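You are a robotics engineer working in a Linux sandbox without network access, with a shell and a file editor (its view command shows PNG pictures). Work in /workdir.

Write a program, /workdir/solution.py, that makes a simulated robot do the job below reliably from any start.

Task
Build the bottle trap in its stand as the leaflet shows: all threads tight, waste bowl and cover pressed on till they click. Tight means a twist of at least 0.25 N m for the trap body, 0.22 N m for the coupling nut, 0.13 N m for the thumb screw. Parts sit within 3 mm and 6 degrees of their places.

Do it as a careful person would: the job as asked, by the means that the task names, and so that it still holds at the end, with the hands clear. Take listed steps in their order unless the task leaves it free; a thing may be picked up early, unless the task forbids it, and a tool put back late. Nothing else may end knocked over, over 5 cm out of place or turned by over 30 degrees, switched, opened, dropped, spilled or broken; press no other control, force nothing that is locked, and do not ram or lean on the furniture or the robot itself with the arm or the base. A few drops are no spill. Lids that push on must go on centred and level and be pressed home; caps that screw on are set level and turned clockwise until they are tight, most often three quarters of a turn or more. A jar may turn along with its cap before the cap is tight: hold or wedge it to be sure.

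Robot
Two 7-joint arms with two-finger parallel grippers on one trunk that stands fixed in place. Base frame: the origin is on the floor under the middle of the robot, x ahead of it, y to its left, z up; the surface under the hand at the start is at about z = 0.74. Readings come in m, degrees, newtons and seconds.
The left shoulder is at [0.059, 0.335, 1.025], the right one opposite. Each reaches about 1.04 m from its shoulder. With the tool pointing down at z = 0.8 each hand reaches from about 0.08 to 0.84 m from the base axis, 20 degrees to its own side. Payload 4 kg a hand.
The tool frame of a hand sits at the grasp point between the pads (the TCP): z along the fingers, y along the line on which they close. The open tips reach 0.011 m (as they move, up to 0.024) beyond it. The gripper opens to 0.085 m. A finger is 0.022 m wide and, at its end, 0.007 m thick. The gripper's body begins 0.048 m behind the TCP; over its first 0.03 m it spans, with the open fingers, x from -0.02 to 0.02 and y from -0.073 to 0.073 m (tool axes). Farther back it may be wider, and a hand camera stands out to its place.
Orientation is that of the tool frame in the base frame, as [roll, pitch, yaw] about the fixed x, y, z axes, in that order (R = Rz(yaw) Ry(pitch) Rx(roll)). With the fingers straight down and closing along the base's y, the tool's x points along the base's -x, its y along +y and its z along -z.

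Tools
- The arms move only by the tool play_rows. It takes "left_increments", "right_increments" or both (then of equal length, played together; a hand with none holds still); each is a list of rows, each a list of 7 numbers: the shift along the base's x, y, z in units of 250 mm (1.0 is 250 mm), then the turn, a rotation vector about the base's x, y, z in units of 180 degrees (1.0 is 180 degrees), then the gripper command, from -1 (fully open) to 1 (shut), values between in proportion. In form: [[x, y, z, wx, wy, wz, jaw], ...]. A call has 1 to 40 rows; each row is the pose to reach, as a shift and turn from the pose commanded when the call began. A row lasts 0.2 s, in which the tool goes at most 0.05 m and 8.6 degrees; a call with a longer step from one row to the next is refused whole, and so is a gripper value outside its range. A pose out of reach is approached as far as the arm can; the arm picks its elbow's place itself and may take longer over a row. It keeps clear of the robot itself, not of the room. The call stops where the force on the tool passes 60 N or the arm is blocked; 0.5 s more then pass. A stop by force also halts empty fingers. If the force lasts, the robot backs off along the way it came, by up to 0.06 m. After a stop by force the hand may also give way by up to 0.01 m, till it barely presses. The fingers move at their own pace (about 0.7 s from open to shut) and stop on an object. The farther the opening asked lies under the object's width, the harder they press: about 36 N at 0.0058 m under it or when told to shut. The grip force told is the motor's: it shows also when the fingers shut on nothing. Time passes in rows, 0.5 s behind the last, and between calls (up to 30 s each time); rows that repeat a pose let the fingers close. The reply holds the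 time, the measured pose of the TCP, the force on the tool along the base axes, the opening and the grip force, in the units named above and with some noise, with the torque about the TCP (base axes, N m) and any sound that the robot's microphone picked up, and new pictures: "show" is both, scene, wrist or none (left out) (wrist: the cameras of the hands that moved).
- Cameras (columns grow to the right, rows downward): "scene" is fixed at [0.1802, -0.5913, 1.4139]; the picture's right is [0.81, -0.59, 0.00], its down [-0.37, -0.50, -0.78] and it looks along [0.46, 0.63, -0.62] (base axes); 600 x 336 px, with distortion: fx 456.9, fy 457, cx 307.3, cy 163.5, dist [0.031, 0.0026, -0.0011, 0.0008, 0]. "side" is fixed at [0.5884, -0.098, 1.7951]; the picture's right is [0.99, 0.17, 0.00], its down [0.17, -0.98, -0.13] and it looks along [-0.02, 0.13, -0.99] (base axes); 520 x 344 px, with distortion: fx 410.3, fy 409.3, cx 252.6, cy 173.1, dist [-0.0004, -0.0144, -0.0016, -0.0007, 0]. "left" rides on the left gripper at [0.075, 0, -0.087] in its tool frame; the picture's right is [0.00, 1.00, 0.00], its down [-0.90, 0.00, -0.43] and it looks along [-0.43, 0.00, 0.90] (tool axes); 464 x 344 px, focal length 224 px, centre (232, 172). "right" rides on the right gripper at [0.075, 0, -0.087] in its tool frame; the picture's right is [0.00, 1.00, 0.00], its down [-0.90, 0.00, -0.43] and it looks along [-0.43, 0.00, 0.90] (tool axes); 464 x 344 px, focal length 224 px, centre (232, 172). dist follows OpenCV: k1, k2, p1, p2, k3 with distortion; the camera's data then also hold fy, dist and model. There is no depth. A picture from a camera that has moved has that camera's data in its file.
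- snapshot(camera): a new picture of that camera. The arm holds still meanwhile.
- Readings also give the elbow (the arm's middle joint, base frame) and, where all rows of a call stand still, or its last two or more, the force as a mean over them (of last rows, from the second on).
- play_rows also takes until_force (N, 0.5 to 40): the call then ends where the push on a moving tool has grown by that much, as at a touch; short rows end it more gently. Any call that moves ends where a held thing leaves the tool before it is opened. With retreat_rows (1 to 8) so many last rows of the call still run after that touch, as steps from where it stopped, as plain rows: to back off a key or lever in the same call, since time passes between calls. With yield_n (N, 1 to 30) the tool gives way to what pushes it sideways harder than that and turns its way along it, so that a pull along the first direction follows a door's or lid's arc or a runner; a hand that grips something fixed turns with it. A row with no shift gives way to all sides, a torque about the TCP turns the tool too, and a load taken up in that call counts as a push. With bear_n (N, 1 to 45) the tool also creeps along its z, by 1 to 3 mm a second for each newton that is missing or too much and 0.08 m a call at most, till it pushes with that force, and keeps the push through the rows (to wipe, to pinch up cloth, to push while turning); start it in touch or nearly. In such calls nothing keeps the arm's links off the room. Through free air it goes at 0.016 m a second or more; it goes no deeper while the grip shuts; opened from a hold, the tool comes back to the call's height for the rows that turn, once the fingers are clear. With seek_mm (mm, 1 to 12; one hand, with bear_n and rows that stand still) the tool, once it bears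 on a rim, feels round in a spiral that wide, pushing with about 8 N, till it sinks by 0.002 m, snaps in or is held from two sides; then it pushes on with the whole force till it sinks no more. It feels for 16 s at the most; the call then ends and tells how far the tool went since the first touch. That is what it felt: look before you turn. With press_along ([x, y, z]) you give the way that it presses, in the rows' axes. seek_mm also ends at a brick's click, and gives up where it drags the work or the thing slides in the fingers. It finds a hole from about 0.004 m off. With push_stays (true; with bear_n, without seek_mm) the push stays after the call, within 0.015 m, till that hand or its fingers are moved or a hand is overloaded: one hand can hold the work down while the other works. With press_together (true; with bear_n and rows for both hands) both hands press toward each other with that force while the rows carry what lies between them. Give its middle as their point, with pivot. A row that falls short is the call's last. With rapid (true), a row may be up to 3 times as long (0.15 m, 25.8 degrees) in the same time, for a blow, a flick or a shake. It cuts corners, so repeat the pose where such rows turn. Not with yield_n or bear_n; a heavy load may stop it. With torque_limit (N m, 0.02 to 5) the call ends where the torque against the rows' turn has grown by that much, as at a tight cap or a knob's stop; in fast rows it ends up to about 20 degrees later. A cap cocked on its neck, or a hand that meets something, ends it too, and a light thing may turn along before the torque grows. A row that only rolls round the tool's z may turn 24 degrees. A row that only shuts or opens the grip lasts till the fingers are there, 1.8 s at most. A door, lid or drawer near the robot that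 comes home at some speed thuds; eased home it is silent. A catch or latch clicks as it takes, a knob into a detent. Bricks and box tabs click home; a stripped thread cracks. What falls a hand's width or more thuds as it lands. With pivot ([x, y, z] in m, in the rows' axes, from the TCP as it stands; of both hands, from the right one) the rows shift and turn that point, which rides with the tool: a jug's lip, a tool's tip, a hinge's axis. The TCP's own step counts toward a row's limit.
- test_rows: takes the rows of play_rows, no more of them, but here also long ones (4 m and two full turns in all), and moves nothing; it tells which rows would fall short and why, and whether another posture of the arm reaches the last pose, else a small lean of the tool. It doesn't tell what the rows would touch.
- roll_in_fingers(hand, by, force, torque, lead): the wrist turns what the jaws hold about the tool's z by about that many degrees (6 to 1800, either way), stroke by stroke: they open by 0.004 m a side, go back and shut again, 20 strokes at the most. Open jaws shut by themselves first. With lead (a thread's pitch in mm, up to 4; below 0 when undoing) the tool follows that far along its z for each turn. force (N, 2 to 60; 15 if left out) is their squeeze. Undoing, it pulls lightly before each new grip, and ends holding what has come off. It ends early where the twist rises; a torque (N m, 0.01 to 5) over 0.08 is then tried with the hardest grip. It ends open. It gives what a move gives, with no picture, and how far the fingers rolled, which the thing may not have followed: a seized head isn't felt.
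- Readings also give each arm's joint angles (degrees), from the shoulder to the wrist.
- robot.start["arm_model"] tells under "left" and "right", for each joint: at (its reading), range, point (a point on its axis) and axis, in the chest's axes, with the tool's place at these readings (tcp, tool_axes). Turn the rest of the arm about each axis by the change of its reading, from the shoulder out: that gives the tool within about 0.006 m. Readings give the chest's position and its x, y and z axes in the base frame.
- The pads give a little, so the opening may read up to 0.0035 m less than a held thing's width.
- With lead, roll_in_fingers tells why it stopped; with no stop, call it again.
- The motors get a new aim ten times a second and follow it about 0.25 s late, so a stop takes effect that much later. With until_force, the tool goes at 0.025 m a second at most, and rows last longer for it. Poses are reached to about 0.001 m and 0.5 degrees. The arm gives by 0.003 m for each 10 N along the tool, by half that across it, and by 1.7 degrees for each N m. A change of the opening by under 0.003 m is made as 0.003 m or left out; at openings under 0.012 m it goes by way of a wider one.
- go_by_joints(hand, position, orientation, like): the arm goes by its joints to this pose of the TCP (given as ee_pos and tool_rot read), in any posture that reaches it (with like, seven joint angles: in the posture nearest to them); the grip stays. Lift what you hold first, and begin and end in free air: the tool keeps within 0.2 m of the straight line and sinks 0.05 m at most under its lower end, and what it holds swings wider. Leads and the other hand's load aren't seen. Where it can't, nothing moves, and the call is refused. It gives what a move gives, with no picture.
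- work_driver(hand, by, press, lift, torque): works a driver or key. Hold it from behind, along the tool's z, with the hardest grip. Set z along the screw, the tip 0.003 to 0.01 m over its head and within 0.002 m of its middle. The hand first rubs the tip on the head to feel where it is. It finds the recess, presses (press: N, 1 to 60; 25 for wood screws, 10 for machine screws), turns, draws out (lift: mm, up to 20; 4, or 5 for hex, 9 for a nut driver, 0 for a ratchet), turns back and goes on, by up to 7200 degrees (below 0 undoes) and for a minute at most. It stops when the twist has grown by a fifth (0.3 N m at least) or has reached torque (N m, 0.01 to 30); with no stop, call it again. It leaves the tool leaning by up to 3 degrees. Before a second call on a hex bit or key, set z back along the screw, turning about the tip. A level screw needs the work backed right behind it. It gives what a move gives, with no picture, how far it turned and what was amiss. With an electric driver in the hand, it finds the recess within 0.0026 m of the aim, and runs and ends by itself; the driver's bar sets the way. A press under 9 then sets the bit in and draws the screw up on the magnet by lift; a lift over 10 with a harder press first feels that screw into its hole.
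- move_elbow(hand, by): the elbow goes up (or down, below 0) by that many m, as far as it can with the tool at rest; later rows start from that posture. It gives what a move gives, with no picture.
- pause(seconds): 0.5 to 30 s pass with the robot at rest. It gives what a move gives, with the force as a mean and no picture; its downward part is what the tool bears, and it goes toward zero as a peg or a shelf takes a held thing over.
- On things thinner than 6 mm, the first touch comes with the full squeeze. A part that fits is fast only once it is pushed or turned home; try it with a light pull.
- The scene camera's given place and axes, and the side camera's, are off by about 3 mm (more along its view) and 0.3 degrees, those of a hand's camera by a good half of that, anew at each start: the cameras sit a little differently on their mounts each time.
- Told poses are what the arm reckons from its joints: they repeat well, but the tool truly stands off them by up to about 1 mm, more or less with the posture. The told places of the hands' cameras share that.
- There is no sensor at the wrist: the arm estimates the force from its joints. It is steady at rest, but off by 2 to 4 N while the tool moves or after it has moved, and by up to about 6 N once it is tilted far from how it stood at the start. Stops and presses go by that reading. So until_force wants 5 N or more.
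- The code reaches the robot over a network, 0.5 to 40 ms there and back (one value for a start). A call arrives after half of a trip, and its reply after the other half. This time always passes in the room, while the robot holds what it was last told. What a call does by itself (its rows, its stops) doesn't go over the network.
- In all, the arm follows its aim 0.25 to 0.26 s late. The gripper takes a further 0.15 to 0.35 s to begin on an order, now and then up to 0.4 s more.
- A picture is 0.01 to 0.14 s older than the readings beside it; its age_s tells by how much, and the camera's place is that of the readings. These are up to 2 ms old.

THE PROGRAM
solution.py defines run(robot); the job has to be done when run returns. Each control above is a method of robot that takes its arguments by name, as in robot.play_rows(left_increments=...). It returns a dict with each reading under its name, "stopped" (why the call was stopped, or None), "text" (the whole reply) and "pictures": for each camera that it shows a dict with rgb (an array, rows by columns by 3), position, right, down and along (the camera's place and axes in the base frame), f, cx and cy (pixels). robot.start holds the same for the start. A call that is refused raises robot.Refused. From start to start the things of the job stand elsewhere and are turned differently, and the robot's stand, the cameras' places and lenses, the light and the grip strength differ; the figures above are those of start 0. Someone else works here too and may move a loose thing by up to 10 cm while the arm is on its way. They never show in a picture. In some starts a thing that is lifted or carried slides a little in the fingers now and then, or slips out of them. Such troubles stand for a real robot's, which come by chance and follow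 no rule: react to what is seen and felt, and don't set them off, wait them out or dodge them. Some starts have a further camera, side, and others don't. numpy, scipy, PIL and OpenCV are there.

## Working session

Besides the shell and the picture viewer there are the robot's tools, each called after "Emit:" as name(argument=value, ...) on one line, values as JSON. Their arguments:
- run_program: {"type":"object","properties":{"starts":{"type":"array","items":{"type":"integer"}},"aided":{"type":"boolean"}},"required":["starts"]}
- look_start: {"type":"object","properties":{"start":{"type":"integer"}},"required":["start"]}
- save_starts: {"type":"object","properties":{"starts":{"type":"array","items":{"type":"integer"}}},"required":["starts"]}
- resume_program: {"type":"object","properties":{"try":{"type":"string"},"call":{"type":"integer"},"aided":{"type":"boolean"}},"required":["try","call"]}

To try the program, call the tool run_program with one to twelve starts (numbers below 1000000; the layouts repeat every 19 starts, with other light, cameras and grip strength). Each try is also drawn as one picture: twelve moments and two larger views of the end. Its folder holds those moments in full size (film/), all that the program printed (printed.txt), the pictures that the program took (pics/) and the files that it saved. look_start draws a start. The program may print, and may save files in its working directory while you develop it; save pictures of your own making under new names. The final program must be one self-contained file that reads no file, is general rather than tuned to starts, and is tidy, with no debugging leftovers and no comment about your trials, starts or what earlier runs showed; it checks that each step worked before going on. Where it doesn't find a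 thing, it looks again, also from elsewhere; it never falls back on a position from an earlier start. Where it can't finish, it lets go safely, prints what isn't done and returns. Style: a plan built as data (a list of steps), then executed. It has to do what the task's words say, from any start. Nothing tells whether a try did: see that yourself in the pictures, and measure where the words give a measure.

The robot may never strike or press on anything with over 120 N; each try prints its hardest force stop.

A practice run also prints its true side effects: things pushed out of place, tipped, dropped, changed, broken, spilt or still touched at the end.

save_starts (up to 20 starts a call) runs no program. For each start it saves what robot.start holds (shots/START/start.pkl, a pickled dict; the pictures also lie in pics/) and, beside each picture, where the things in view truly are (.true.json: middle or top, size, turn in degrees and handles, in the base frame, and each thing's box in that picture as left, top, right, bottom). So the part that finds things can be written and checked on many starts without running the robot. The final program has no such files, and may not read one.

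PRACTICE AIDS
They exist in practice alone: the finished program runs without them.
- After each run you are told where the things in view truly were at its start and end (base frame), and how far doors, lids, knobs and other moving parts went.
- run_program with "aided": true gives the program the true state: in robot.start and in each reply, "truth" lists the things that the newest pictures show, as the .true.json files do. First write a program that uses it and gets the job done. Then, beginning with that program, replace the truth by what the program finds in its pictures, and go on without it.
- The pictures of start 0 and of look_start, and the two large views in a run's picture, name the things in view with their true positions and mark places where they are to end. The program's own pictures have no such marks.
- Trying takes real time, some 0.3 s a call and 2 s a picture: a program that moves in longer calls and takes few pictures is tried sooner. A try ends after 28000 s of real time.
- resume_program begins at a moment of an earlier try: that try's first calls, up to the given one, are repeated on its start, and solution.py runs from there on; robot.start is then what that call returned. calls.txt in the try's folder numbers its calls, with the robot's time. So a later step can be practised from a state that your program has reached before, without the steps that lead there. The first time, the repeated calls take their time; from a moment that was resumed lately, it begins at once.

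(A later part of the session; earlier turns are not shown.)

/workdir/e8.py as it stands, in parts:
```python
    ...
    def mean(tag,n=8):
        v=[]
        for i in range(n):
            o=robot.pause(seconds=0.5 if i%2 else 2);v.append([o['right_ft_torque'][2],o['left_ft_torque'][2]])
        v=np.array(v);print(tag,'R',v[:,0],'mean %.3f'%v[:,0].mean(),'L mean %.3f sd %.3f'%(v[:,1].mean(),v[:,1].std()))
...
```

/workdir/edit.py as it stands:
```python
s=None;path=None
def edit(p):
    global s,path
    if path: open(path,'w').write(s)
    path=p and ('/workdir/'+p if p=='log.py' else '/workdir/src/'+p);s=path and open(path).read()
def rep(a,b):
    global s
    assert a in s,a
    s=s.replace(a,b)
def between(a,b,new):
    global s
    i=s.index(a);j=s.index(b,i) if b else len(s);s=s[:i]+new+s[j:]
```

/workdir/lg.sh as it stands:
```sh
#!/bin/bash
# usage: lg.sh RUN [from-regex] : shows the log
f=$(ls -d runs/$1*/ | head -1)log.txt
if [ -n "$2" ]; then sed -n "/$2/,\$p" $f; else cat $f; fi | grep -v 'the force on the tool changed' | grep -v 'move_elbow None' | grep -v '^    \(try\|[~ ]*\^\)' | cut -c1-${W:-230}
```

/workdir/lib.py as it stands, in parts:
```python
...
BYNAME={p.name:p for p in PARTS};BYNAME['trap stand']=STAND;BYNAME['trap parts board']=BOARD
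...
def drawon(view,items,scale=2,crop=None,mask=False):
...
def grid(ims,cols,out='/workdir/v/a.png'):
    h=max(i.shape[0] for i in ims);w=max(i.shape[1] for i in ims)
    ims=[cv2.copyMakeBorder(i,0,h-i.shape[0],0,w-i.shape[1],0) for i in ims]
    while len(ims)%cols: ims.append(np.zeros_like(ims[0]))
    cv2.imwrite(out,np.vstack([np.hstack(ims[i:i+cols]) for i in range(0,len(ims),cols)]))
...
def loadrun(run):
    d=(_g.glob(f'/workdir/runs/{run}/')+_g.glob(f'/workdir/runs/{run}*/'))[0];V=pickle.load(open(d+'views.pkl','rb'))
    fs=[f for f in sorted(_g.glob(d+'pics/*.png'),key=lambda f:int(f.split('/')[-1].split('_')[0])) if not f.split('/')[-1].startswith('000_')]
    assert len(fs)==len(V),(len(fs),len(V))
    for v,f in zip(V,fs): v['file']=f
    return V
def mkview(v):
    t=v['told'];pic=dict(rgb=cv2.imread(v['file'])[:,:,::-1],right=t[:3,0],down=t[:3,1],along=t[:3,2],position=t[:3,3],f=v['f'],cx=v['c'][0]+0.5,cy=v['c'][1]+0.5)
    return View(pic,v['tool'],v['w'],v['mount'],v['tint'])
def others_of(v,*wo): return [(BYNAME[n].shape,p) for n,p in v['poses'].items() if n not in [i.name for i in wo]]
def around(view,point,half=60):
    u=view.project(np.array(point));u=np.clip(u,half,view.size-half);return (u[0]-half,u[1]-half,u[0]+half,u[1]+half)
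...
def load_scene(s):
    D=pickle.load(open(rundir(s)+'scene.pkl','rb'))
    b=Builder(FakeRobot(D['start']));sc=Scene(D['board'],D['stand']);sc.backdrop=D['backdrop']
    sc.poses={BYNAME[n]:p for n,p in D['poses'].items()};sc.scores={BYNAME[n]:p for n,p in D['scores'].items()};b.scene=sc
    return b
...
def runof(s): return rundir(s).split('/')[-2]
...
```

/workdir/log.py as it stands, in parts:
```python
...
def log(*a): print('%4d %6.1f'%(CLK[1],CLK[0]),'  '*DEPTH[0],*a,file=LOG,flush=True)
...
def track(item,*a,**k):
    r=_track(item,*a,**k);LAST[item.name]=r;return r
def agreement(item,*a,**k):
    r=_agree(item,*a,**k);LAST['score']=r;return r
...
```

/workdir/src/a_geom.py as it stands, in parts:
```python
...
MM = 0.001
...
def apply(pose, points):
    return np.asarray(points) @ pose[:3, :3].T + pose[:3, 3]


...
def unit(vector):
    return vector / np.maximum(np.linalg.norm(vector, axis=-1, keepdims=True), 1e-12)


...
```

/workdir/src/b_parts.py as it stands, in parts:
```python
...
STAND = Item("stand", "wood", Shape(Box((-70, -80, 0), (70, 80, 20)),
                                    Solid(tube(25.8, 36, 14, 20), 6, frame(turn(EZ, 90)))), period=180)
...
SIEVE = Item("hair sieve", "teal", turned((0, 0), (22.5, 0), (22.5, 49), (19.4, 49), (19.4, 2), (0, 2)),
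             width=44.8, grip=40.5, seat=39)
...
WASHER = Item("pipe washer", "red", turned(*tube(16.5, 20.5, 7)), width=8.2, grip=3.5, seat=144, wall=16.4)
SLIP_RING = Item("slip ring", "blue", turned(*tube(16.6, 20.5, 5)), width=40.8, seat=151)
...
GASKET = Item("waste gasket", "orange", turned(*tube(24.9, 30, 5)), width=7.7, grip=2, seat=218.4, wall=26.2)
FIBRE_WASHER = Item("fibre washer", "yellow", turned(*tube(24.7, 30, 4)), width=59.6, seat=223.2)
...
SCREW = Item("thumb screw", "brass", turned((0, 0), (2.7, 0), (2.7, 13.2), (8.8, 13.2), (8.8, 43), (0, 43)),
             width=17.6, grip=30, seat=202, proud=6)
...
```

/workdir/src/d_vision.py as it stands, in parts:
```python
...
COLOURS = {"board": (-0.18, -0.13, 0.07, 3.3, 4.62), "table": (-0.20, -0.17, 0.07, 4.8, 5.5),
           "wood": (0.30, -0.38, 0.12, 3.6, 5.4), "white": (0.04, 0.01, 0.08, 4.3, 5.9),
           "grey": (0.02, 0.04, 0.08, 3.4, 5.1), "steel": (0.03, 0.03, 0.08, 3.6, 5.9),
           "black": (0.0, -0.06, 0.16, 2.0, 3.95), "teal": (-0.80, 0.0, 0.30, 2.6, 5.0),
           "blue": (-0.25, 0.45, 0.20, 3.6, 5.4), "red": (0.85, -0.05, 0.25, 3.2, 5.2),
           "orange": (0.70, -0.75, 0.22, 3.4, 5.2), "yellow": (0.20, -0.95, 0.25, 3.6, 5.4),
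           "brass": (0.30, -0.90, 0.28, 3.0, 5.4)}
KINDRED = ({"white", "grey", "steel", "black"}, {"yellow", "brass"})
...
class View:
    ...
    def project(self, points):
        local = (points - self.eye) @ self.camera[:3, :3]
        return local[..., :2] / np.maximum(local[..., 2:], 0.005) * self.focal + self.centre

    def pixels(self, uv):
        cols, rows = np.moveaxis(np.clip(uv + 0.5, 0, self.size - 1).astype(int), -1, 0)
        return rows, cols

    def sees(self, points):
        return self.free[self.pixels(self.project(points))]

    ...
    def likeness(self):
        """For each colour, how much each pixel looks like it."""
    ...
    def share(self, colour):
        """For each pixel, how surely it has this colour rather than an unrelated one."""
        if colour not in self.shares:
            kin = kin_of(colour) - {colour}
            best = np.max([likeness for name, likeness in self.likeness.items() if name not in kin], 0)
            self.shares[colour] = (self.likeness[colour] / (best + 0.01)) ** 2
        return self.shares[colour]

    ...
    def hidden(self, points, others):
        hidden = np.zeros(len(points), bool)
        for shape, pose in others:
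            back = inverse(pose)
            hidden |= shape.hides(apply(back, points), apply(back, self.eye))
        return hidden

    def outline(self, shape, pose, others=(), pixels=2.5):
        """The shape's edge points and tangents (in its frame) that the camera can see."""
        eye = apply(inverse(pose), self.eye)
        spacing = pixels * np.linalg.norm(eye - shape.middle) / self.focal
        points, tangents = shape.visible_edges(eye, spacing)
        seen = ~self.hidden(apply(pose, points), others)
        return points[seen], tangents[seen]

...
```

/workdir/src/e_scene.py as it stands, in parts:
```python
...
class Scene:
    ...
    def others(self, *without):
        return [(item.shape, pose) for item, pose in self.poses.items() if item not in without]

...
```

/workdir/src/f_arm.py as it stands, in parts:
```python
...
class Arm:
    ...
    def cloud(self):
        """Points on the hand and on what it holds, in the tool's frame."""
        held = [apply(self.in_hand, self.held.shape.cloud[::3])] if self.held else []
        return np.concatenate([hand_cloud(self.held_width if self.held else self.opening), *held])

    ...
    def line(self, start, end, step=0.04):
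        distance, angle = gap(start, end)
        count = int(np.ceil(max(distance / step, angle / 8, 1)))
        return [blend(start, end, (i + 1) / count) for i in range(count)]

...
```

```bash
cd /workdir && W=200 ./lg.sh 047_start5 'place ==== thumb screw' | head -30; cat > u4.py <<'E'
from lib import *
ims=[]
for run,calls in (('047_start1',(977,1137)),('047_start3',(997,1019,1040,1062)),('047_start5',(1061,1082,1159,1182,1205,839))):
    V=loadrun(run)
    for i,v in enumerate(V):
        if v['call'] in calls:
            it=SCREW if v['call']!=839 else GASKET
            w=mkview(v);P=v['poses'][it.name];oth=others_of(v,it)
            sc,f=track(it,P,[w],oth,6*MM,(6,6,0.5,0.3,0.3,3))
            print(run,v['call'],sc,w.agreement(it,P,oth),(f-P)[:3,3]*1000,'dist',np.linalg.norm(w.eye-P[:3,3]))
            ims.append(drawon(w,[(it.shape,P)],2,around(w,P[:3,3],80)))
grid(ims,4)
E
python3 u4.py
```

```text
1056 1391.7  place ==== thumb screw
1056 1391.7    pick thumb screw right pitch 50 w 18 cost 3.2 posture [ 0.36 35.91 20.51] -> [ 0.47 33.69 99.94]
1061 1401.0        search ['thumb screw']
1074 1420.4        search: [('thumb screw', '[ 578.2 -309.9  764.8] yaw 132.9 tilt 90.0', 'TRUE [ 561. -325.] yaw -47.0 tilt 90 z [0.754, 0.776]')]
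1074 1420.4  recover #### Trouble('moved: thumb screw')
1077 1426.6  place ==== thumb screw
1077 1426.6    pick thumb screw right pitch 50 w 18 cost 4.2 posture [ 0.37 36.17 21.83] -> [ 0.47 33.7  99.94]
1082 1436.2        search ['thumb screw']
1095 1455.9        search: [('thumb screw', '[ 578.6 -310.3  764.8] yaw 131.4 tilt 90.0', 'TRUE [ 561. -325.] yaw -47.0 tilt 90 z [0.754, 0.776]')]
1095 1455.9  recover #### Trouble('moved: thumb screw')
1098 1462.1  place ==== thumb screw
1098 1462.1    pick thumb screw right pitch 50 w 18 cost 5.2 posture [ 0.36 35.85 20.47] -> [ 0.47 33.7  99.94]
1103 1471.5      confirm: 0.50/0.67 [ 579.2 -311.1  764.8] yaw 131.5 tilt 90.0 TRUE [ 561. -325.] yaw -47.0 tilt 90 z [0.754, 0.776]
1106 1474.3      confirm: 0.75/0.67 [ 578.3 -311.6  765. ] yaw 131.8 tilt 90.0 TRUE [ 561. -325.] yaw -47.0 tilt 90 z [0.754, 0.776]
1121 1486.4      grip: r [ 542.7 -343.6  784.4] F[-0.3  0.  -1.1] T[ 0.19 -0.25 -0.11] w 18.1 g 28
1126 1495.7    check_held: in hand [-24.6   0.7  45.6] axis [ 43.96  -0.11 -36.76] | [581.4 -45.5 997.4] yaw -91.2 tilt 0.1 TRUE [581. -46.] yaw 162.0 tilt 2 z [0.997, 1.041]
1126 1495.7  recover #### TowerMoved('the stand is not where it was')
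1128 1497.9    put_away thumb screw
1132 1504.8      check_held: in hand [-17.8   0.1  56.5] axis [ 32.12  -0.14 -47.45] | [ 603.1 -298.6 1001.1] yaw 131.9 tilt 73.8 TRUE [ 584. -314.] yaw -44.0 tilt 89 z [1.002, 1.025]
1134 1509.8      feel: True r [ 559.7 -336.6  781.4] F[-1.3  0.3 -0.7] T[ 0.04 -0.31 -0.26] w 18.1 g 28 goal [ 560.  -336.7  777.6] foot 764.5
1134 1509.8      let_go  part [ 602.1 -298.8  764.5] yaw 131.8 tilt 90.0
1153 1541.0  place ==== thumb screw
1153 1541.0    pick thumb screw right pitch 40 w 18 cost 5.9 posture [ 0.37 47.39  9.6 ] -> [ 0.52 37.27 70.15]
1159 1556.2        search ['thumb screw']
1173 1576.9        search: [('thumb screw', '[ 601.1 -301.9  764.9] yaw 131.3 tilt 90.0', 'TRUE [ 584. -317.] yaw -48.0 tilt 90 z [0.753, 0.777]')]
1173 1576.9  recover #### Trouble('moved: thumb screw')
1177 1584.1  place ==== thumb screw
1177 1584.1    pick thumb screw right pitch 40 w 18 cost 6.9 posture [ 0.37 47.45  9.16] -> [ 0.52 37.27 70.13]
1182 1594.5        search ['thumb screw']
1197 1616.2        search: [('thumb screw', '[ 601.  -301.9  764.8] yaw 131.7 tilt 90.0', 'TRUE [ 584. -317.] yaw -48.0 tilt 90 z [0.753, 0.777]')]
047_start1 977 0.0 (array([0.184]), array([0.082])) [-6. -6.  0.] dist 0.329485917997804
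047_start1 1137 0.0 (array([0.]), array([0.])) [-6. -6.  0.] dist 0.31137791285811317
047_start3 997 0.0 (array([0.]), array([0.])) [-6. -6.  0.] dist 0.3119608059625112
047_start3 1019 0.0 (array([0.]), array([0.])) [-6. -6.  0.] dist 0.31265969470369837
047_start3 1040 0.0 (array([0.]), array([0.])) [-6. -6.  0.] dist 0.3114073858916752
047_start3 1062 0.0 (array([0.]), array([0.])) [-6. -6.  0.] dist 0.3122336596156319
047_start5 839 0.30026967849224256 (array([0.307]), array([0.989])) [ 0.051  0.935 -0.026] dist 0.3620625194038224
047_start5 1061 0.0 (array([0.473]), array([0.143])) [-6. -6.  0.] dist 0.33029615317623806
047_start5 1082 0.0 (array([0.484]), array([0.143])) [-6. -6.  0.] dist 0.33126965941441266
047_start5 1159 0.0 (array([0.]), array([0.])) [-6. -6.  0.] dist 0.3140236321396738
047_start5 1182 0.0 (array([0.]), array([0.])) [-6. -6.  0.] dist 0.31316886082670736
047_start5 1205 0.0 (array([0.]), array([0.])) [-6. -6.  0.] dist 0.31419292355630296
```

View /workdir/v/a.png

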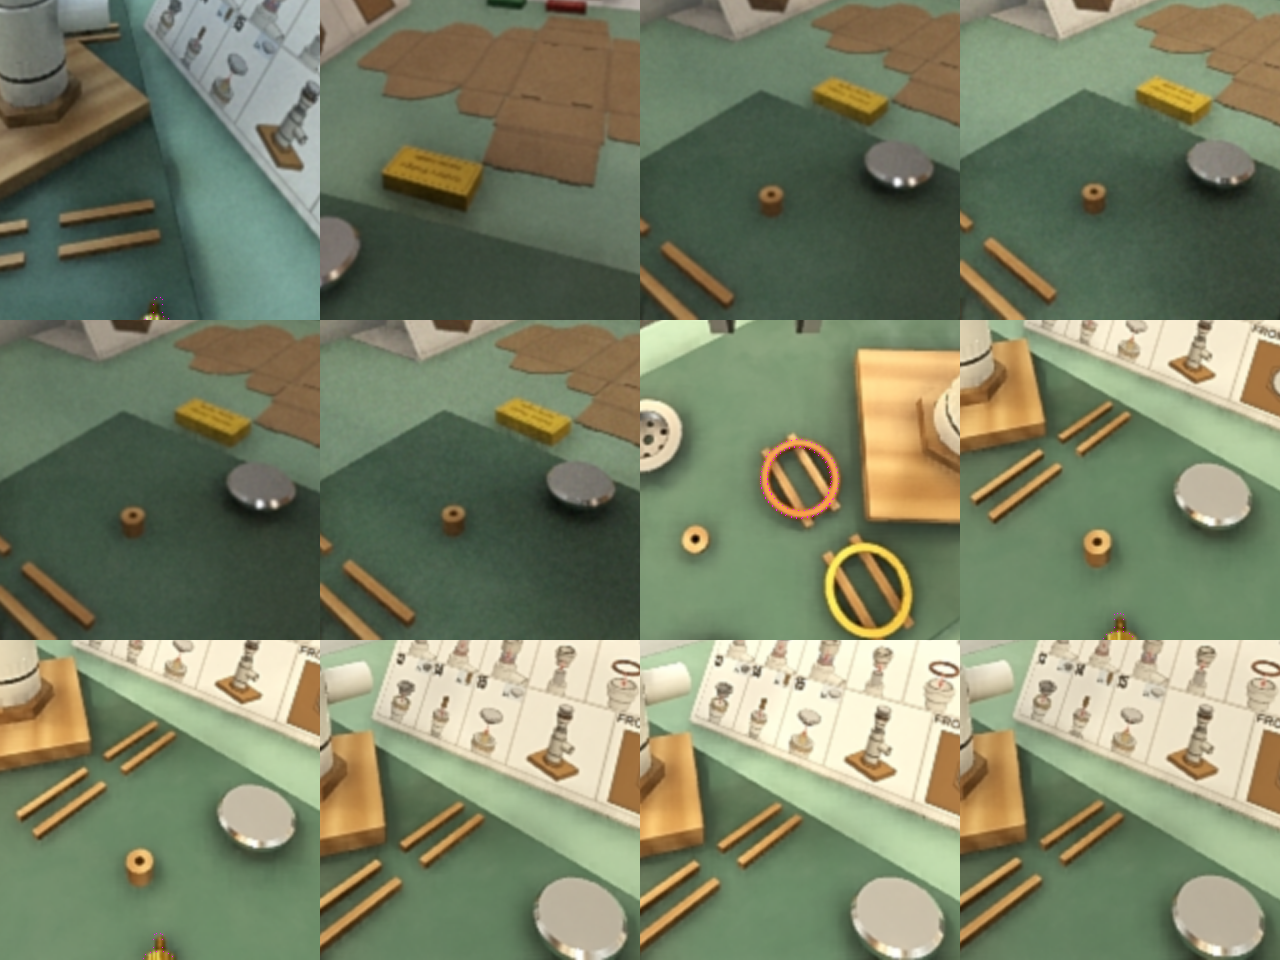

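```bash
cd /workdir && for c in 812 1133 1275 1395 1400; do grep -E "^ *($((c-2))|$((c-1))|$c)\b" runs/047_start2/calls.txt | cut -c1-260; echo; done; W=200 ./lg.sh 047_start5 'place ==== waste gasket' | head -30; sed -n 184,193p runs/047_start2/log.txt | cut -c1-200;  sed -n 330,345p runs/047_start2/log.txt | cut -c1-200
```

```text
810 1124.8 s pause
811 1124.8 s snapshot
812 1125.7 s play_rows

1131 1488.4 s play_rows
1132 1489.3 s play_rows
1133 1491.6 s play_rows

1273 1656.9 s play_rows
1274 1659.3 s play_rows
1275 1661.8 s play_rows

1393 1854.2 s play_rows
1394 1855.9 s move_elbow
1395 1858.1 s play_rows

1398 1862.2 s play_rows
1399 1863.8 s move_elbow
1400 1865.6 s play_rows

 836 1134.3  place ==== waste gasket
 836 1134.3    pick waste gasket right pitch 0 w 8 cost 4.0 posture [ 0.55 48.57 44.05] -> [ 0.69 90.1  56.42]
 839 1139.1        search ['waste gasket']
 853 1159.8        search: [('waste gasket', '[ 601.8 -178.2  765.7] yaw 1.3 tilt 13.9', 'TRUE [ 601. -179.] yaw -90.0 tilt 0 z [0.763, 0.768]')]
 853 1159.8  recover #### Trouble('moved: waste gasket')
 856 1167.8  place ==== waste gasket
 856 1167.8    pick waste gasket right pitch 0 w 8 cost 5.9 posture [  0.58  60.07 113.53] -> [ 0.69 90.46 49.75]
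 860 1175.9      confirm: 0.38/0.53 [ 601.8 -178.3  765.7] yaw 1.2 tilt 13.9 TRUE [ 601. -179.] yaw -90.0 tilt 0 z [0.763, 0.768]
 863 1178.8      confirm: 0.57/0.53 [ 601.9 -179.6  765.7] yaw 0.4 tilt 13.8 TRUE [ 601. -179.] yaw -90.0 tilt 0 z [0.763, 0.768]
 879 1191.5  recover #### Trouble('the fingers missed the waste gasket')
 884 1199.0  place ==== waste gasket
 884 1199.0    search ['waste gasket']
 897 1217.6    search: [('waste gasket', '[ 601.7 -178.1  765.8] yaw -1.4 tilt 13.6', 'TRUE [ 601. -178.] yaw -89.0 tilt 0 z [0.763, 0.768]')]
 897 1217.6    pick waste gasket right pitch 0 w 8 cost 6.6 posture [  0.59  61.84 132.63] -> [ 0.69 90.33 52.14]
 903 1231.7      confirm: 0.39/0.53 [ 601.8 -178.5  765.8] yaw -1.2 tilt 13.5 TRUE [ 601. -178.] yaw -89.0 tilt 0 z [0.763, 0.768]
 907 1235.6      confirm: 0.62/0.53 [ 601.1 -178.8  765.7] yaw -0.8 tilt 13.5 TRUE [ 601. -178.] yaw -89.0 tilt 0 z [0.763, 0.768]
 923 1248.3      grip: r [ 576.4 -167.8  791.5] F[-0.5  0.7  1.2] T[-0.09 -0.04 -0.13] w 4.8 g 25
 928 1255.1    check_held: in hand [ -8.1 -26.   27.6] axis [  0.09   0.14 -57.3 ] | [580.3 -18.1 992.5] yaw 73.4 tilt 0.0 TRUE [579. -17.] yaw 3.0 tilt 16 z [0.983, 1.01]
 928 1255.1    find_tower: stand 0.65 [635.9 -46.4 755.7] yaw -31.5 tilt 0.0 | waste bowl [636.8 -46.2 933.7] yaw -31.3 tilt 0.0 TRUE [636. -47.] yaw -98.0 tilt 0 z [0.934, 0.982]
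 932 1258.6    check_held: in hand [ -8.2 -25.6  27.5] axis [  0.27   0.47 -57.3 ] | [637.  -46.4 989.8] yaw 73.4 tilt 0.4 TRUE [635. -45.] yaw 3.0 tilt 16 z [0.98, 1.007]
 937 1263.0      ! play_rows stopped in row 1 (right hand): the held thing left the tool; the commanded pose is now the measured one
 946 1269.5    let_go  part [637.3 -46.7 979.4] yaw 73.7 tilt 0.1
 960 1287.3    examine: True 0.51/0.53 [636.8 -46.2 974.1] yaw 73.7 tilt 0.0 TRUE [636. -46.] yaw -4.0 tilt 0 z [0.974, 0.979]
 960 1287.3  place ==== fibre washer
 960 1287.3    pick fibre washer right pitch 0 w 60 cost 4.6 posture [ 0.66 64.58 73.76] -> [ 0.71 94.89 -2.3 ]
 964 1295.8      confirm: 0.68/0.81 [ 691.9 -178.   763.3] yaw 0.0 tilt 0.0 TRUE [ 691. -179.] yaw -90.0 tilt 0 z [0.763, 0.767]
 967 1298.8      confirm: 0.81/0.81 [ 691.9 -178.2  763.2] yaw 0.0 tilt 0.1 TRUE [ 691. -179.] yaw -90.0 tilt 0 z [0.763, 0.767]
 983 1313.7      grip: r [ 692.2 -178.2  782.5] F[0.4 1.1 2.5] T[-0.04 -0.01 -0.02] w 59.2 g 28
 988 1321.8    check_held: in hand [-0.6  0.1 19.4] axis [ -0.12  -0.16 -57.3 ] | [587.9 -72.2 993.6] yaw 88.5 tilt 0.4 TRUE [588. -73.] yaw -2.0 tilt 0 z [0.993, 0.997]
 988 1321.8    find_tower: stand 0.62 [635.6 -46.5 755.7] yaw -31.5 tilt 0.0 | waste bowl [636.4 -46.4 933.7] yaw -31.3 tilt 0.0 TRUE [636. -47.] yaw -97.0 tilt 0 z [0.934, 0.982]
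 768 1062.3        search ['thumb screw']
 770 1067.7          ! move_elbow None
 781 1082.5          ! move_elbow None
 791 1095.4          ! move_elbow None
 795 1100.9          ! move_elbow None
 800 1110.6          ! move_elbow None
 805 1118.2          ! move_elbow None
 809 1123.8          ! move_elbow None
 812 1125.7  recover #### Trouble('the right hand did not arrive (it fell short)')
 816 1131.6    ! move_elbow None
1373 1819.8        ! play_rows stopped in row 11 (right hand): the force on the tool changed by as much as was asked; the commanded pose now 
1373 1819.8      feel: True r [ 527.7 -235.7  784.5] F[ 0.2 -0.3 -1.8] T[ 0.03 -0.03  0.07] w 17.5 g 45 goal [ 527.1 -235.   780.3] foot 765.1
1373 1819.8      let_go  part [ 543.7 -195.5  765.1] yaw 158.3 tilt 90.2
1385 1840.2    ! move_elbow None
1389 1845.9    ! move_elbow None
1391 1846.9  place ==== thumb screw
1391 1846.9    pick thumb screw right pitch 40 w 18 cost 2.9 posture [ 0.4  50.35 16.2 ] -> [ 0.5 28.7 55.9]
1394 1855.9      ! move_elbow None
1395 1858.1  recover #### Trouble('the right hand did not arrive (it fell short)')
1399 1863.8    ! move_elbow None
1399 1863.8  place ==== thumb screw
1399 1863.8    pick thumb screw right pitch 40 w 18 cost 3.9 posture [ 0.4  50.35 16.2 ] -> [ 0.5 28.7 55.9]
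1400 1865.6  recover #### Trouble('the right hand did not arrive (it fell short)')
1403 1868.9  place ==== thumb screw
1403 1868.9    pick thumb screw right pitch 70 w 18 cost 4.8 posture [   0.43   28.52 -104.21] -> [  0.38  47.44 -21.68]
1405 1874.6      ! move_elbow None
```

```bash
cd /workdir && cat > u5.py <<'E'
from lib import *
V=loadrun('047_start5');vs=[v for v in V if 839<v['call']<=853];print([v['call'] for v in vs])
ws=[mkview(v) for v in vs];P=[v for v in V if v['call']==839][0]['poses']['waste gasket'];oth=others_of(vs[0],GASKET)
Q=[v for v in V if v['call']==860][0]['poses']['waste gasket']
print(track(GASKET,P,ws,oth)[0],agreement(GASKET,P,ws,oth),agreement(GASKET,Q,ws,oth))
ims=[]
for w in ws:
    print(w.agreement(GASKET,P,oth),w.agreement(GASKET,Q,oth),w.tint)
    at=w.pixels(w.project(apply(P,GASKET.shape.samples)));c=np.median(w.image[at],0);l=np.log(c+8);print(np.median(w.raw[at],0),c,l[0]-l[1],l[2]-l[1],l.mean(),{k:round(float(np.median(x[at])),2) for k,x in w.likeness.items() if np.median(x[at])>0.03})
    cr=around(w,P[:3,3],40);ims.append(drawon(w,[(GASKET.shape,P)],4,cr))
    s=cv2.resize(np.uint8(w.share('orange')*255)[int(cr[1]):int(cr[3]),int(cr[0]):int(cr[2])],None,fx=4,fy=4)[::-1,::-1];ims.append(cv2.cvtColor(s,cv2.COLOR_GRAY2BGR))
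grid(ims,4)
E
python3 u5.py
```

```text
[842, 845, 849, 853]
0.39402248771334347 [0.386] [0.426]
(array([0.369]), array([0.989])) (array([0.501]), array([0.988])) [105.715 129.138  98.754]
[183.43  115.123  61.506] [124.93   78.45   47.335] 0.4302578 -0.44616604 4.4542603 {'wood': 0.34, 'red': 0.06, 'orange': 0.14, 'yellow': 0.1, 'brass': 0.21}
(array([0.331]), array([0.989])) (array([0.391]), array([0.988])) [105.715 129.138  98.754]
[194.122 131.174  69.932] [132.212  89.387  53.819] 0.36445808 -0.45448732 4.5486856 {'wood': 0.39, 'red': 0.05, 'orange': 0.13, 'yellow': 0.1, 'brass': 0.2}
(array([0.427]), array([0.989])) (array([0.405]), array([0.989])) [105.715 129.138  98.754]
[173.933 116.919  61.361] [118.461  79.674  47.223] 0.3663144 -0.46224356 4.441644 {'wood': 0.27, 'red': 0.06, 'orange': 0.15, 'yellow': 0.1, 'brass': 0.21}
(array([0.435]), array([0.989])) (array([0.429]), array([0.988])) [105.715 129.138  98.754]
[190.744 119.734  62.959] [129.911  81.592  48.453] 0.43134022 -0.46186113 4.4850917 {'wood': 0.25, 'red': 0.06, 'orange': 0.16, 'yellow': 0.11, 'brass': 0.21}
```

View /workdir/v/a.png

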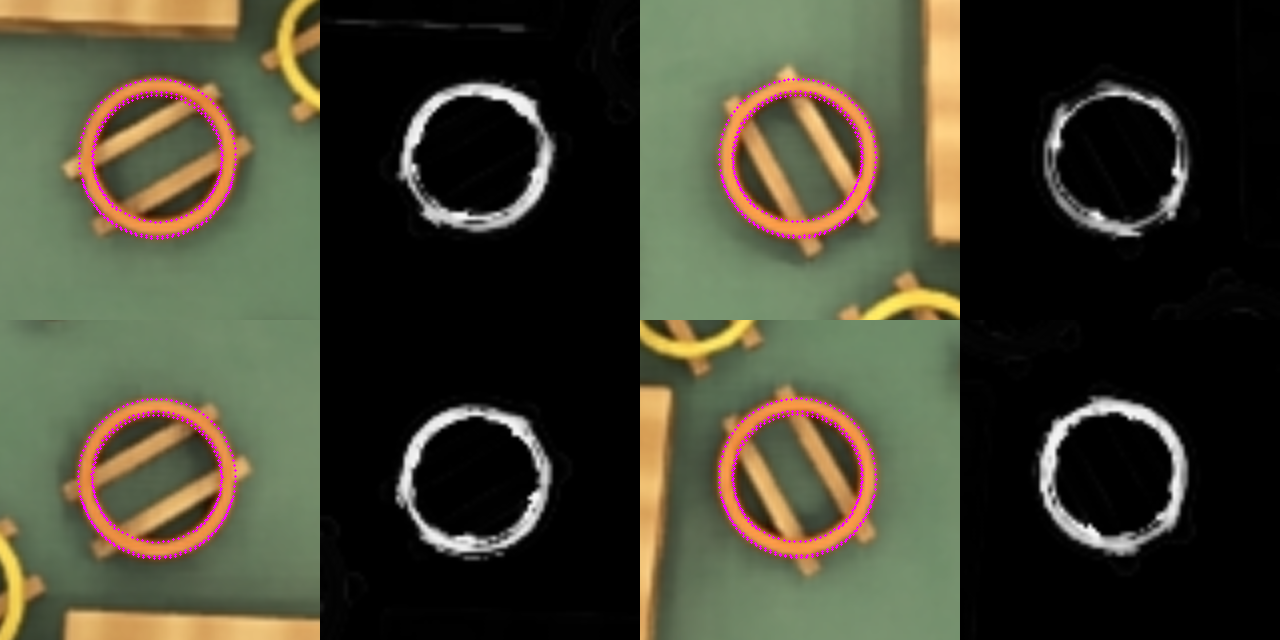

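```bash
cd /workdir && cat > u6.py <<'E'
from lib import *
import gc
D={}
for s in range(19):
    V=loadrun(runof(s));sc=load_scene(s).scene
    for v in V[2:10]:
        w=mkview({**v,'tint':None})
        for it,r in ((GASKET,27.5),(FIBRE_WASHER,27.4),(WASHER,18.5),(SLIP_RING,18.5),(STAND,50)):
            P=sc.stand if it is STAND else sc.poses[it];a=np.arange(40)/40*6.283
            p=apply(P,np.c_[r*MM*np.cos(a),r*MM*np.sin(a),0*a+(0.02 if it is STAND else it.height)])
            ok=w.sees(p)&~w.hidden(p,sc.others(it))
            if np.linalg.norm(w.eye-P[:3,3])>0.36: continue
            at=w.pixels(w.project(p[ok]));l=np.log(w.image[at]+8)
            D.setdefault(it.name,[]).append(np.c_[w.raw[at].max(1),l[:,0]-l[:,1],l[:,2]-l[:,1],l.mean(1)])
    gc.collect()
for n,d in D.items():
    d=np.concatenate(d);print(n)
    for lo in range(60,256,20):
        m=(d[:,0]>=lo)&(d[:,0]<lo+20)
        if m.sum()>20: print('  ',lo,m.sum(),np.percentile(d[m,1],[10,50,90]).round(2),np.percentile(d[m,2],[10,50,90]).round(2),np.percentile(d[m,3],[10,50,90]).round(2))
E
python3 u6.py
```

```text
pipe washer
   60 68 [-0.09  0.26  0.88] [-0.36 -0.17 -0.11] [3.73 4.31 4.57]
   80 161 [0.03 0.42 0.92] [-0.29 -0.14 -0.1 ] [3.96 4.35 4.67]
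   100 275 [0.27 0.57 0.88] [-0.24 -0.14 -0.11] [4.15 4.46 4.66]
   120 600 [0.4  0.66 0.85] [-0.24 -0.14 -0.1 ] [4.3  4.55 4.72]
   140 838 [0.5  0.74 0.86] [-0.22 -0.14 -0.1 ] [4.43 4.59 4.75]
   160 720 [0.55 0.74 0.85] [-0.22 -0.13 -0.1 ] [4.48 4.61 4.73]
   180 308 [0.54 0.73 0.83] [-0.22 -0.14 -0.1 ] [4.51 4.6  4.78]
   200 27 [0.32 0.77 0.82] [-0.26 -0.15 -0.11] [4.45 4.6  5.02]
slip ring
   60 31 [-0.23 -0.16  0.11] [-0.08  0.12  0.32] [4.2  4.38 4.55]
   80 104 [-0.25 -0.19  0.05] [-0.07  0.15  0.36] [4.36 4.59 4.76]
   100 183 [-0.26 -0.19  0.06] [0.03 0.21 0.35] [4.53 4.72 4.85]
   120 328 [-0.24 -0.15  0.09] [0.03 0.24 0.36] [4.66 4.85 5.01]
   140 500 [-0.24 -0.18  0.02] [0.15 0.31 0.37] [4.79 4.96 5.1 ]
   160 338 [-0.24 -0.19 -0.02] [0.2  0.32 0.38] [4.84 4.99 5.16]
   180 179 [-0.23 -0.18 -0.05] [0.21 0.3  0.36] [4.85 4.98 5.15]
   200 70 [-0.21 -0.17 -0.11] [0.25 0.28 0.32] [4.91 5.11 5.21]
stand
   80 21 [0.34 0.35 0.39] [-0.48 -0.42 -0.39] [4.34 4.4  4.49]
   100 159 [0.32 0.35 0.37] [-0.46 -0.43 -0.38] [4.39 4.54 4.67]
   120 486 [0.3  0.33 0.36] [-0.47 -0.42 -0.38] [4.47 4.64 4.79]
   140 467 [0.28 0.31 0.34] [-0.45 -0.41 -0.38] [4.56 4.69 4.86]
   160 243 [0.26 0.28 0.31] [-0.44 -0.4  -0.36] [4.63 4.76 4.93]
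   180 122 [0.25 0.28 0.31] [-0.42 -0.39 -0.35] [4.66 4.78 4.88]
   200 38 [0.23 0.27 0.3 ] [-0.4  -0.37 -0.34] [4.65 4.81 4.91]
waste gasket
   60 25 [0.16 0.26 0.42] [-0.57 -0.37 -0.3 ] [3.96 4.04 4.26]
   80 50 [0.29 0.45 0.58] [-0.69 -0.49 -0.35] [4.05 4.2  4.37]
   100 103 [0.38 0.47 0.61] [-0.65 -0.49 -0.39] [4.21 4.39 4.51]
   120 159 [0.39 0.51 0.59] [-0.59 -0.49 -0.4 ] [4.37 4.53 4.62]
   140 370 [0.44 0.54 0.59] [-0.59 -0.51 -0.42] [4.46 4.64 4.73]
   160 784 [0.48 0.55 0.6 ] [-0.62 -0.54 -0.46] [4.58 4.69 4.77]
   180 860 [0.47 0.54 0.59] [-0.64 -0.56 -0.47] [4.6  4.67 4.76]
   200 421 [0.45 0.51 0.55] [-0.64 -0.55 -0.46] [4.61 4.69 4.76]
   220 198 [0.44 0.48 0.52] [-0.63 -0.54 -0.48] [4.64 4.69 4.75]
   240 70 [0.44 0.46 0.48] [-0.63 -0.57 -0.52] [4.62 4.65 4.69]
fibre washer
   60 42 [-0.16  0.01  0.2 ] [-0.93 -0.51 -0.22] [4.01 4.08 4.25]
   80 55 [0.03 0.14 0.22] [-0.89 -0.69 -0.55] [4.15 4.34 4.49]
   100 75 [0.02 0.13 0.24] [-0.83 -0.64 -0.5 ] [4.24 4.49 4.63]
   120 108 [0.08 0.18 0.25] [-0.78 -0.67 -0.54] [4.45 4.67 4.77]
   140 214 [0.13 0.18 0.23] [-0.74 -0.64 -0.55] [4.62 4.83 4.93]
   160 536 [0.15 0.19 0.22] [-0.81 -0.7  -0.6 ] [4.79 4.93 4.99]
   180 888 [0.15 0.18 0.2 ] [-0.82 -0.72 -0.63] [4.84 4.92 5.02]
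   200 633 [0.13 0.16 0.19] [-0.79 -0.71 -0.62] [4.85 4.92 4.99]
   220 328 [0.12 0.14 0.17] [-0.8  -0.7  -0.61] [4.85 4.91 4.96]
   240 129 [0.07 0.11 0.16] [-0.76 -0.68 -0.62] [4.86 4.89 4.96]
```

```bash
cd /workdir && cat > u7.py <<'E'
from lib import *
import gc
D={}
def add(w,it,P,others):
    if np.linalg.norm(w.eye-P[:3,3])>0.33: return
    pts=it.shape.cloud[np.random.permutation(len(it.shape.cloud))[:150]];p=apply(P,pts)
    ok=w.sees(p)&~w.hidden(p+unit(w.eye-p)*MM,others+[(it.shape,P)])
    if ok.sum()<5: return
    o=w.outline(it.shape,P,others)[0]
    if not len(o): return
    uv=w.project(apply(P,o));q=w.project(p[ok]);d=np.linalg.norm(q[:,None]-uv,axis=2).min(1)
    at=w.pixels(q[d>1.3]);l=np.log(w.image[at]+8)
    D.setdefault(it.colour,[]).append(np.c_[l[:,0]-l[:,1],l[:,2]-l[:,1],l.mean(1)])
its=[GASKET,FIBRE_WASHER,WASHER,SLIP_RING,SIEVE,SCREW]
for s in range(19):
    V=loadrun(runof(s));sc=load_scene(s).scene
    for v in V[2:10]:
        w=mkview({**v,'tint':None})
        for it in its: add(w,it,sc.poses[it],sc.others(it))
        add(w,STAND,sc.stand,sc.others())
    gc.collect()
for run in ('047_start1','047_start2','047_start3','047_start5'):
    for v in loadrun(run)[12::2]:
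        w=mkview(v);held=[(BYNAME[v['held']].shape,v['tool']@v['in_hand'])] if v['held'] else []
        for it in its:
            if it.name in v['poses']: add(w,it,v['poses'][it.name],others_of(v,it)+held)
            elif v['held']==it.name: add(w,it,held[0][1],[])
    gc.collect()
pickle.dump(D,open('v/cols.pkl','wb'))
im=np.full((900,1100,3),255,np.uint8);col={'orange':(0,128,255),'yellow':(0,200,200),'red':(0,0,255),'blue':(255,0,0),'teal':(128,128,0),'brass':(0,0,0),'wood':(120,120,200)}
px=lambda a,b:(int(600+a*350),int(250-b*350))
for t in np.arange(-2,2,0.25): cv2.line(im,px(t,-3),px(t,3),(225,)*3 if t else (150,)*3);cv2.line(im,px(-3,t),px(3,t),(225,)*3 if t else (150,)*3)
for n,d in D.items():
    d=np.concatenate(d);print(n,len(d))
    for a,b,_ in d[np.random.permutation(len(d))[:2500]]: cv2.circle(im,px(a,b),1,col[n],-1)
for n in col: a,b,s,*_=COLOURS[n];cv2.circle(im,px(a,b),int(s*350),col[n],2)
cv2.imwrite('v/a.png',im)
E
python3 u7.py
```

```text
red 1057
teal 3295
wood 328
blue 335
orange 1001
yellow 949
brass 3438
```

View /workdir/v/a.png

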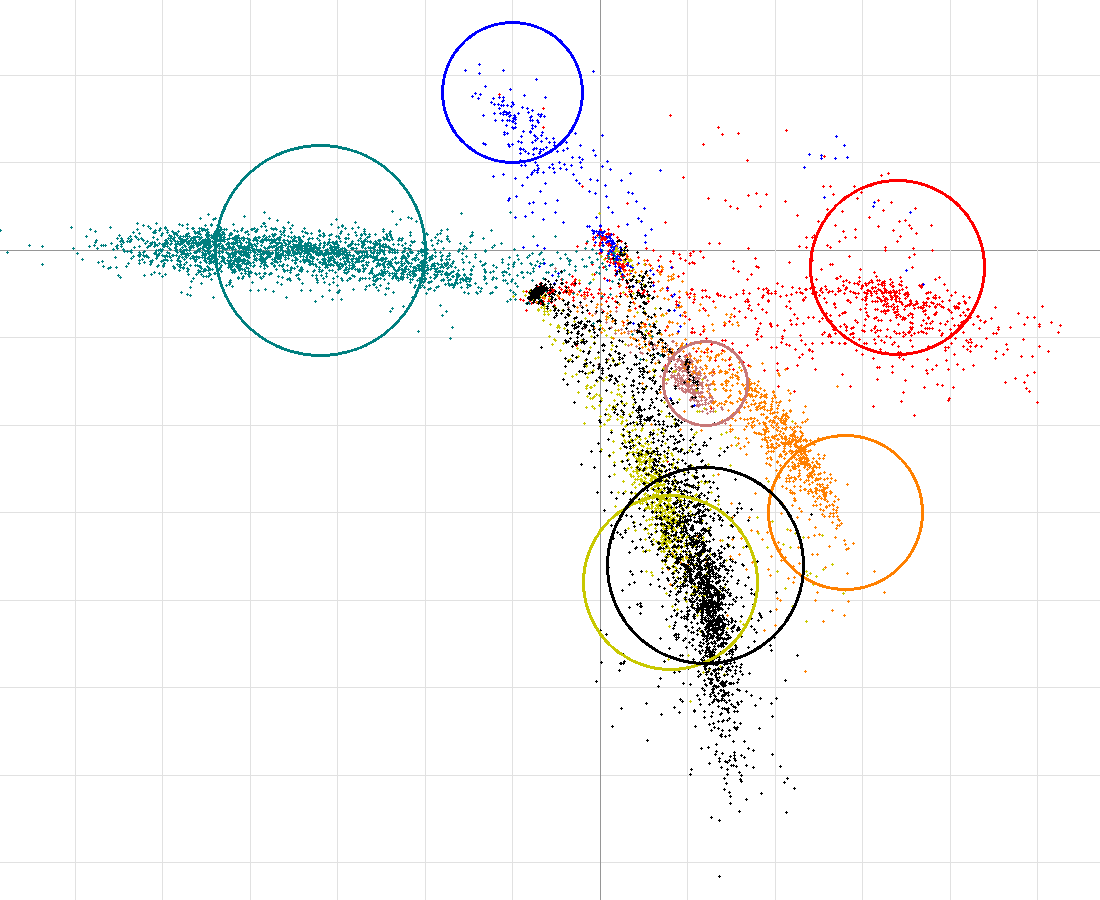

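```bash
cd /workdir && python3 - <<'E'
from edit import *
edit('d_vision.py')
rep('''"blue": (-0.25, 0.45, 0.20, 3.6, 5.4), "red": (0.85, -0.05, 0.25, 3.2, 5.2),
           "orange": (0.70, -0.75, 0.22, 3.4, 5.2), "yellow": (0.20, -0.95, 0.25, 3.6, 5.4),
           "brass": (0.30, -0.90, 0.28, 3.0, 5.4)}''','''"blue": (-0.24, 0.39, 0.20, 3.6, 5.4), "red": (0.85, -0.12, 0.25, 3.2, 5.2),
           "orange": (0.61, -0.65, 0.20, 3.4, 5.2), "yellow": (0.17, -0.80, 0.21, 3.6, 5.4),
           "brass": (0.27, -0.93, 0.26, 3.0, 5.4)}''')
edit(None)
E
W=200 ./lg.sh 047_start2 'place ==== cup seal' | head -36; for s in 1 3 5; do W=200 ./lg.sh 047_start$s | grep -E "examine|level_ring" | head -8; echo; done; cat t12.py | head -40
```

```text
 120  197.0  place ==== cup seal
 120  197.0    pick cup seal left pitch 0 w 6 cost 3.6 posture [ 0.58 52.93 58.89] -> [ 0.59 59.64 45.  ]
 123  200.6      confirm: 0.45/0.46 [640.3 180.2 762.8] yaw 0.0 tilt 0.0 TRUE [641. 181.] yaw -90.0 tilt 0 z [0.763, 0.768]
 126  202.9      confirm: 0.51/0.46 [640.1 181.2 762.7] yaw 0.0 tilt 0.1 TRUE [641. 181.] yaw -90.0 tilt 0 z [0.763, 0.768]
 139  213.0      grip: l [614.6 173.7 787.8] F[ 0.3 -1.5  0.4] T[ 0.26  0.02 -0.02] w 5.3 g 43
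 143  217.4    check_held: in hand [ -1.8 -27.1  29.2] axis [  0.26   0.38 -57.3 ] | [570.7 104.3 852. ] yaw -0.3 tilt 0.4 TRUE [570. 102.] yaw -90.0 tilt 5 z [0.855, 0.866]
 143  217.4    find_tower: stand 0.75 [584.8  50.5 755.9] yaw 0.1 tilt 0.0 | trap cup [584.8  50.  775.9] yaw 60.1 tilt 0.0 TRUE [586.  51.] yaw -89.0 tilt 0 z [0.776, 0.834]
 147  221.0    check_held: in hand [ -3.9 -27.3  29.3] axis [ 15.96   5.38 -54.77] | [584.8  51.7 851.4] yaw -1.2 tilt 16.6 TRUE [585.  48.] yaw -90.0 tilt 5 z [0.855, 0.866]
 161  232.1    let_go  part [584.8  50.6 839.8] yaw 0.2 tilt 0.1
 176  251.8    examine: False 0.31/0.46 [584.6  48.7 828.9] yaw -0.5 tilt 20.5 TRUE [586.  49.] yaw -83.0 tilt 22 z [0.814, 0.846]
 176  251.8  recover #### Trouble('the cup seal does not sit right')
 179  258.2  place ==== cup seal
 179  258.2    level_ring 
 216  307.6    examine: False 0.47/0.46 [584.7  50.  817. ] yaw 0.2 tilt 3.7 TRUE [586.  51.] yaw -84.0 tilt 0 z [0.816, 0.821]
 216  307.6  recover #### Trouble('the cup seal does not sit right')
 219  314.6  place ==== cup seal
 219  314.6    level_ring 
 238  342.6      feel: True l [584.8  50.  835. ] F[ 0.4 -1.3  2.4] T[ 0.25 -0.26 -0.12] w 59.7 g 17 goal [584.8  50.  830.3] 
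 252  361.4    examine: False 0.50/0.46 [584.2  50.4 817. ] yaw 0.2 tilt 5.0 TRUE [584.  51.] yaw -85.0 tilt 0 z [0.816, 0.821]
 252  361.4  recover #### Trouble('the cup seal does not sit right')
 255  367.9  place ==== cup seal
 255  367.9    level_ring 
 275  393.8      feel: True l [584.5  50.  834.7] F[-0.2 -1.2  0.8] T[ 0.33 -0.07 -0.05] w 58.5 g 14 goal [584.8  50.  830.3] 
 289  413.2    examine: False 0.50/0.46 [584.3  49.7 816.9] yaw 0.1 tilt 4.4 TRUE [585.  50.] yaw -85.0 tilt 0 z [0.816, 0.821]
 289  413.2  recover #### Trouble('the cup seal does not sit right')
 292  420.6  place ==== cup seal
 292  420.6    level_ring 
 327  465.7    examine: True 0.43/0.46 [584.8  50.  816.3] yaw 0.2 tilt 0.0 TRUE [587.  51.] yaw -84.0 tilt 0 z [0.816, 0.821]
 327  465.7  place ==== trap body
 327  465.7    relocate trap body
 327  465.7    relocate coupling nut
 327  465.7      pick coupling nut left pitch 0 w 51 cost 3.2 posture [ 0.49 40.83 51.19] -> [  0.48  39.08 -88.33]
 331  475.6        confirm: 0.77/0.78 [542.7 390.5 755.8] yaw 0.0 tilt 0.2 TRUE [543. 391.] yaw -122.0 tilt 0 z [0.756, 0.785]
 334  477.9        confirm: 0.64/0.78 [542.6 390.7 755.8] yaw 0.1 tilt 0.2 TRUE [543. 391.] yaw -122.0 tilt 0 z [0.756, 0.785]
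 350  491.5        grip: l [543.  390.8 790.3] F[-1.1 -1.7 -1. ] T[ 0.47 -0.15 -0.01] w 50.2 g 44
 356  501.1      check_held: in hand [-0.8 -1.  34.5] axis [  0.29  -0.05 -57.3 ] | [513.3 224.3 903.3] yaw 119.8 tilt 0.3 TRUE [514. 225.] yaw -2.0 tilt 0 z [0.903, 0.932]
 173  256.8    examine: False 0.42/0.52 [585.8   0.6 827.3] yaw -1.9 tilt 17.9 TRUE [586.   1.] yaw -89.0 tilt 19 z [0.813, 0.844]
 176  263.4    level_ring 
 212  311.1    examine: True 0.51/0.52 [586.2   1.1 816.1] yaw 0.1 tilt 0.0 TRUE [587.   2.] yaw -90.0 tilt 0 z [0.816, 0.821]
 515  694.5    examine: False 0.62/0.69 [586.    1.3 902.1] yaw -15.4 tilt 9.7 TRUE [586.   2.] yaw -115.0 tilt 0 z [0.9, 0.907]
 518  700.7    level_ring 
 547  739.5    examine: True 0.61/0.69 [585.7   0.9 899.7] yaw -15.2 tilt 0.0 TRUE [586.   1.] yaw -117.0 tilt 0 z [0.9, 0.907]
 600  802.4    examine: True 0.58/0.67 [585.7   0.3 906.7] yaw 29.7 tilt 0.0 TRUE [585.   0.] yaw -61.0 tilt 0 z [0.907, 0.912]
 886 1130.9    examine: True 0.48/0.70 [585.2   0.4 974.1] yaw -0.7 tilt 0.0 TRUE [585.   1.] yaw -90.0 tilt 0 z [0.974, 0.979]

 178  263.2    examine: True 0.45/0.50 [635.1 -49.7 816.1] yaw -14.9 tilt 0.0 TRUE [636. -48.] yaw -106.0 tilt 0 z [0.816, 0.821]
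 541  713.0    examine: True 0.64/0.70 [636.7 -49.6 899.7] yaw -44.1 tilt 0.0 TRUE [637. -48.] yaw -127.0 tilt 0 z [0.9, 0.907]
 592  776.3    examine: True 0.59/0.66 [636.1 -48.4 906.7] yaw 31.0 tilt 0.0 TRUE [637. -49.] yaw -60.0 tilt 0 z [0.907, 0.912]
 865 1093.2    examine: True 0.51/0.67 [636.8 -49.  974.1] yaw 0.8 tilt 0.0 TRUE [637. -47.] yaw -76.0 tilt 0 z [0.974, 0.979]
 913 1150.3    examine: True 0.63/0.81 [637.  -48.7 978.9] yaw 90.9 tilt 0.0 TRUE [637. -47.] yaw 1.0 tilt 0 z [0.979, 0.983]

 175  255.6    examine: False 0.46/0.48 [637.  -48.2 816.9] yaw -14.8 tilt 5.1 TRUE [636. -49.] yaw -105.0 tilt 0 z [0.816, 0.821]
 178  263.1    level_ring 
 210  302.6    examine: True 0.54/0.48 [636.8 -48.2 816.1] yaw -14.8 tilt 0.0 TRUE [635. -48.] yaw -105.0 tilt 0 z [0.816, 0.821]
 317  472.4    examine: True 0.50/0.74 [635.4 -48.4 826.7] yaw 45.0 tilt 0.0 TRUE [637. -48.] yaw 35.0 tilt 0 z [0.827, 0.903]
 537  761.9    examine: True 0.26/0.71 [635.2 -46.7 825.1] yaw -46.0 tilt 0.0 TRUE [635. -47.] yaw -144.0 tilt 0 z [0.825, 0.952]
 578  815.8    examine: True 0.61/0.69 [635.5 -46.7 899.7] yaw -16.3 tilt 0.0 TRUE [635. -47.] yaw -105.0 tilt 0 z [0.9, 0.907]
 627  876.1    examine: True 0.58/0.67 [636.  -46.3 906.7] yaw 28.8 tilt 0.0 TRUE [636. -47.] yaw -62.0 tilt 0 z [0.907, 0.912]
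 682  945.4    examine: True 0.57/0.87 [636.  -46.8 892.7] yaw -16.3 tilt 0.0 TRUE [635. -47.] yaw 150.0 tilt 0 z [0.893, 0.922]

from lib import *
for s,it in [(x,BODY) for x in (2,3,4,10,11,13,14,18)]+[(x,SCREW) for x in (0,3,4,9,12)]:
    b=load_scene(s);sc=b.scene
    for st in PLAN:
        if st.part is it: break
        sc.poses[st.part]=b.seat(st.part,-90);sc.built.append(st.part)
    P=sc.poses[it];rel=Relief(sc,[it]);out=[]
    for c,g in b.grasps(it,(40,-40,60,-60,80,-80,90,-90,100,-100)):
        if item_hit:=it.shape.contains(apply(g,hand_cloud(it.width*MM+JAW_ROOM/2))).any(): continue
        if it is SCREW and c>0.03*angle_between(g[:3,2],-EZ)+0.1: continue
        if g[:3,0]@EZ<0: 
            pass
        h=min(b.hands,key=lambda h:h.posture(P@g)[0]);po=h.posture(P@g)
        out.append('%d[%.2f %.0f %.0f|%d]'%(angle_between(g[:3,2],-EZ),*po,rel.room(apply(P@g,hand_cloud(it.width*MM+JAW_ROOM)))*1000))
    print(s,np.round(P[:3,3],2),np.round(P[:2,2],1),*out)
print(h.longest)
```

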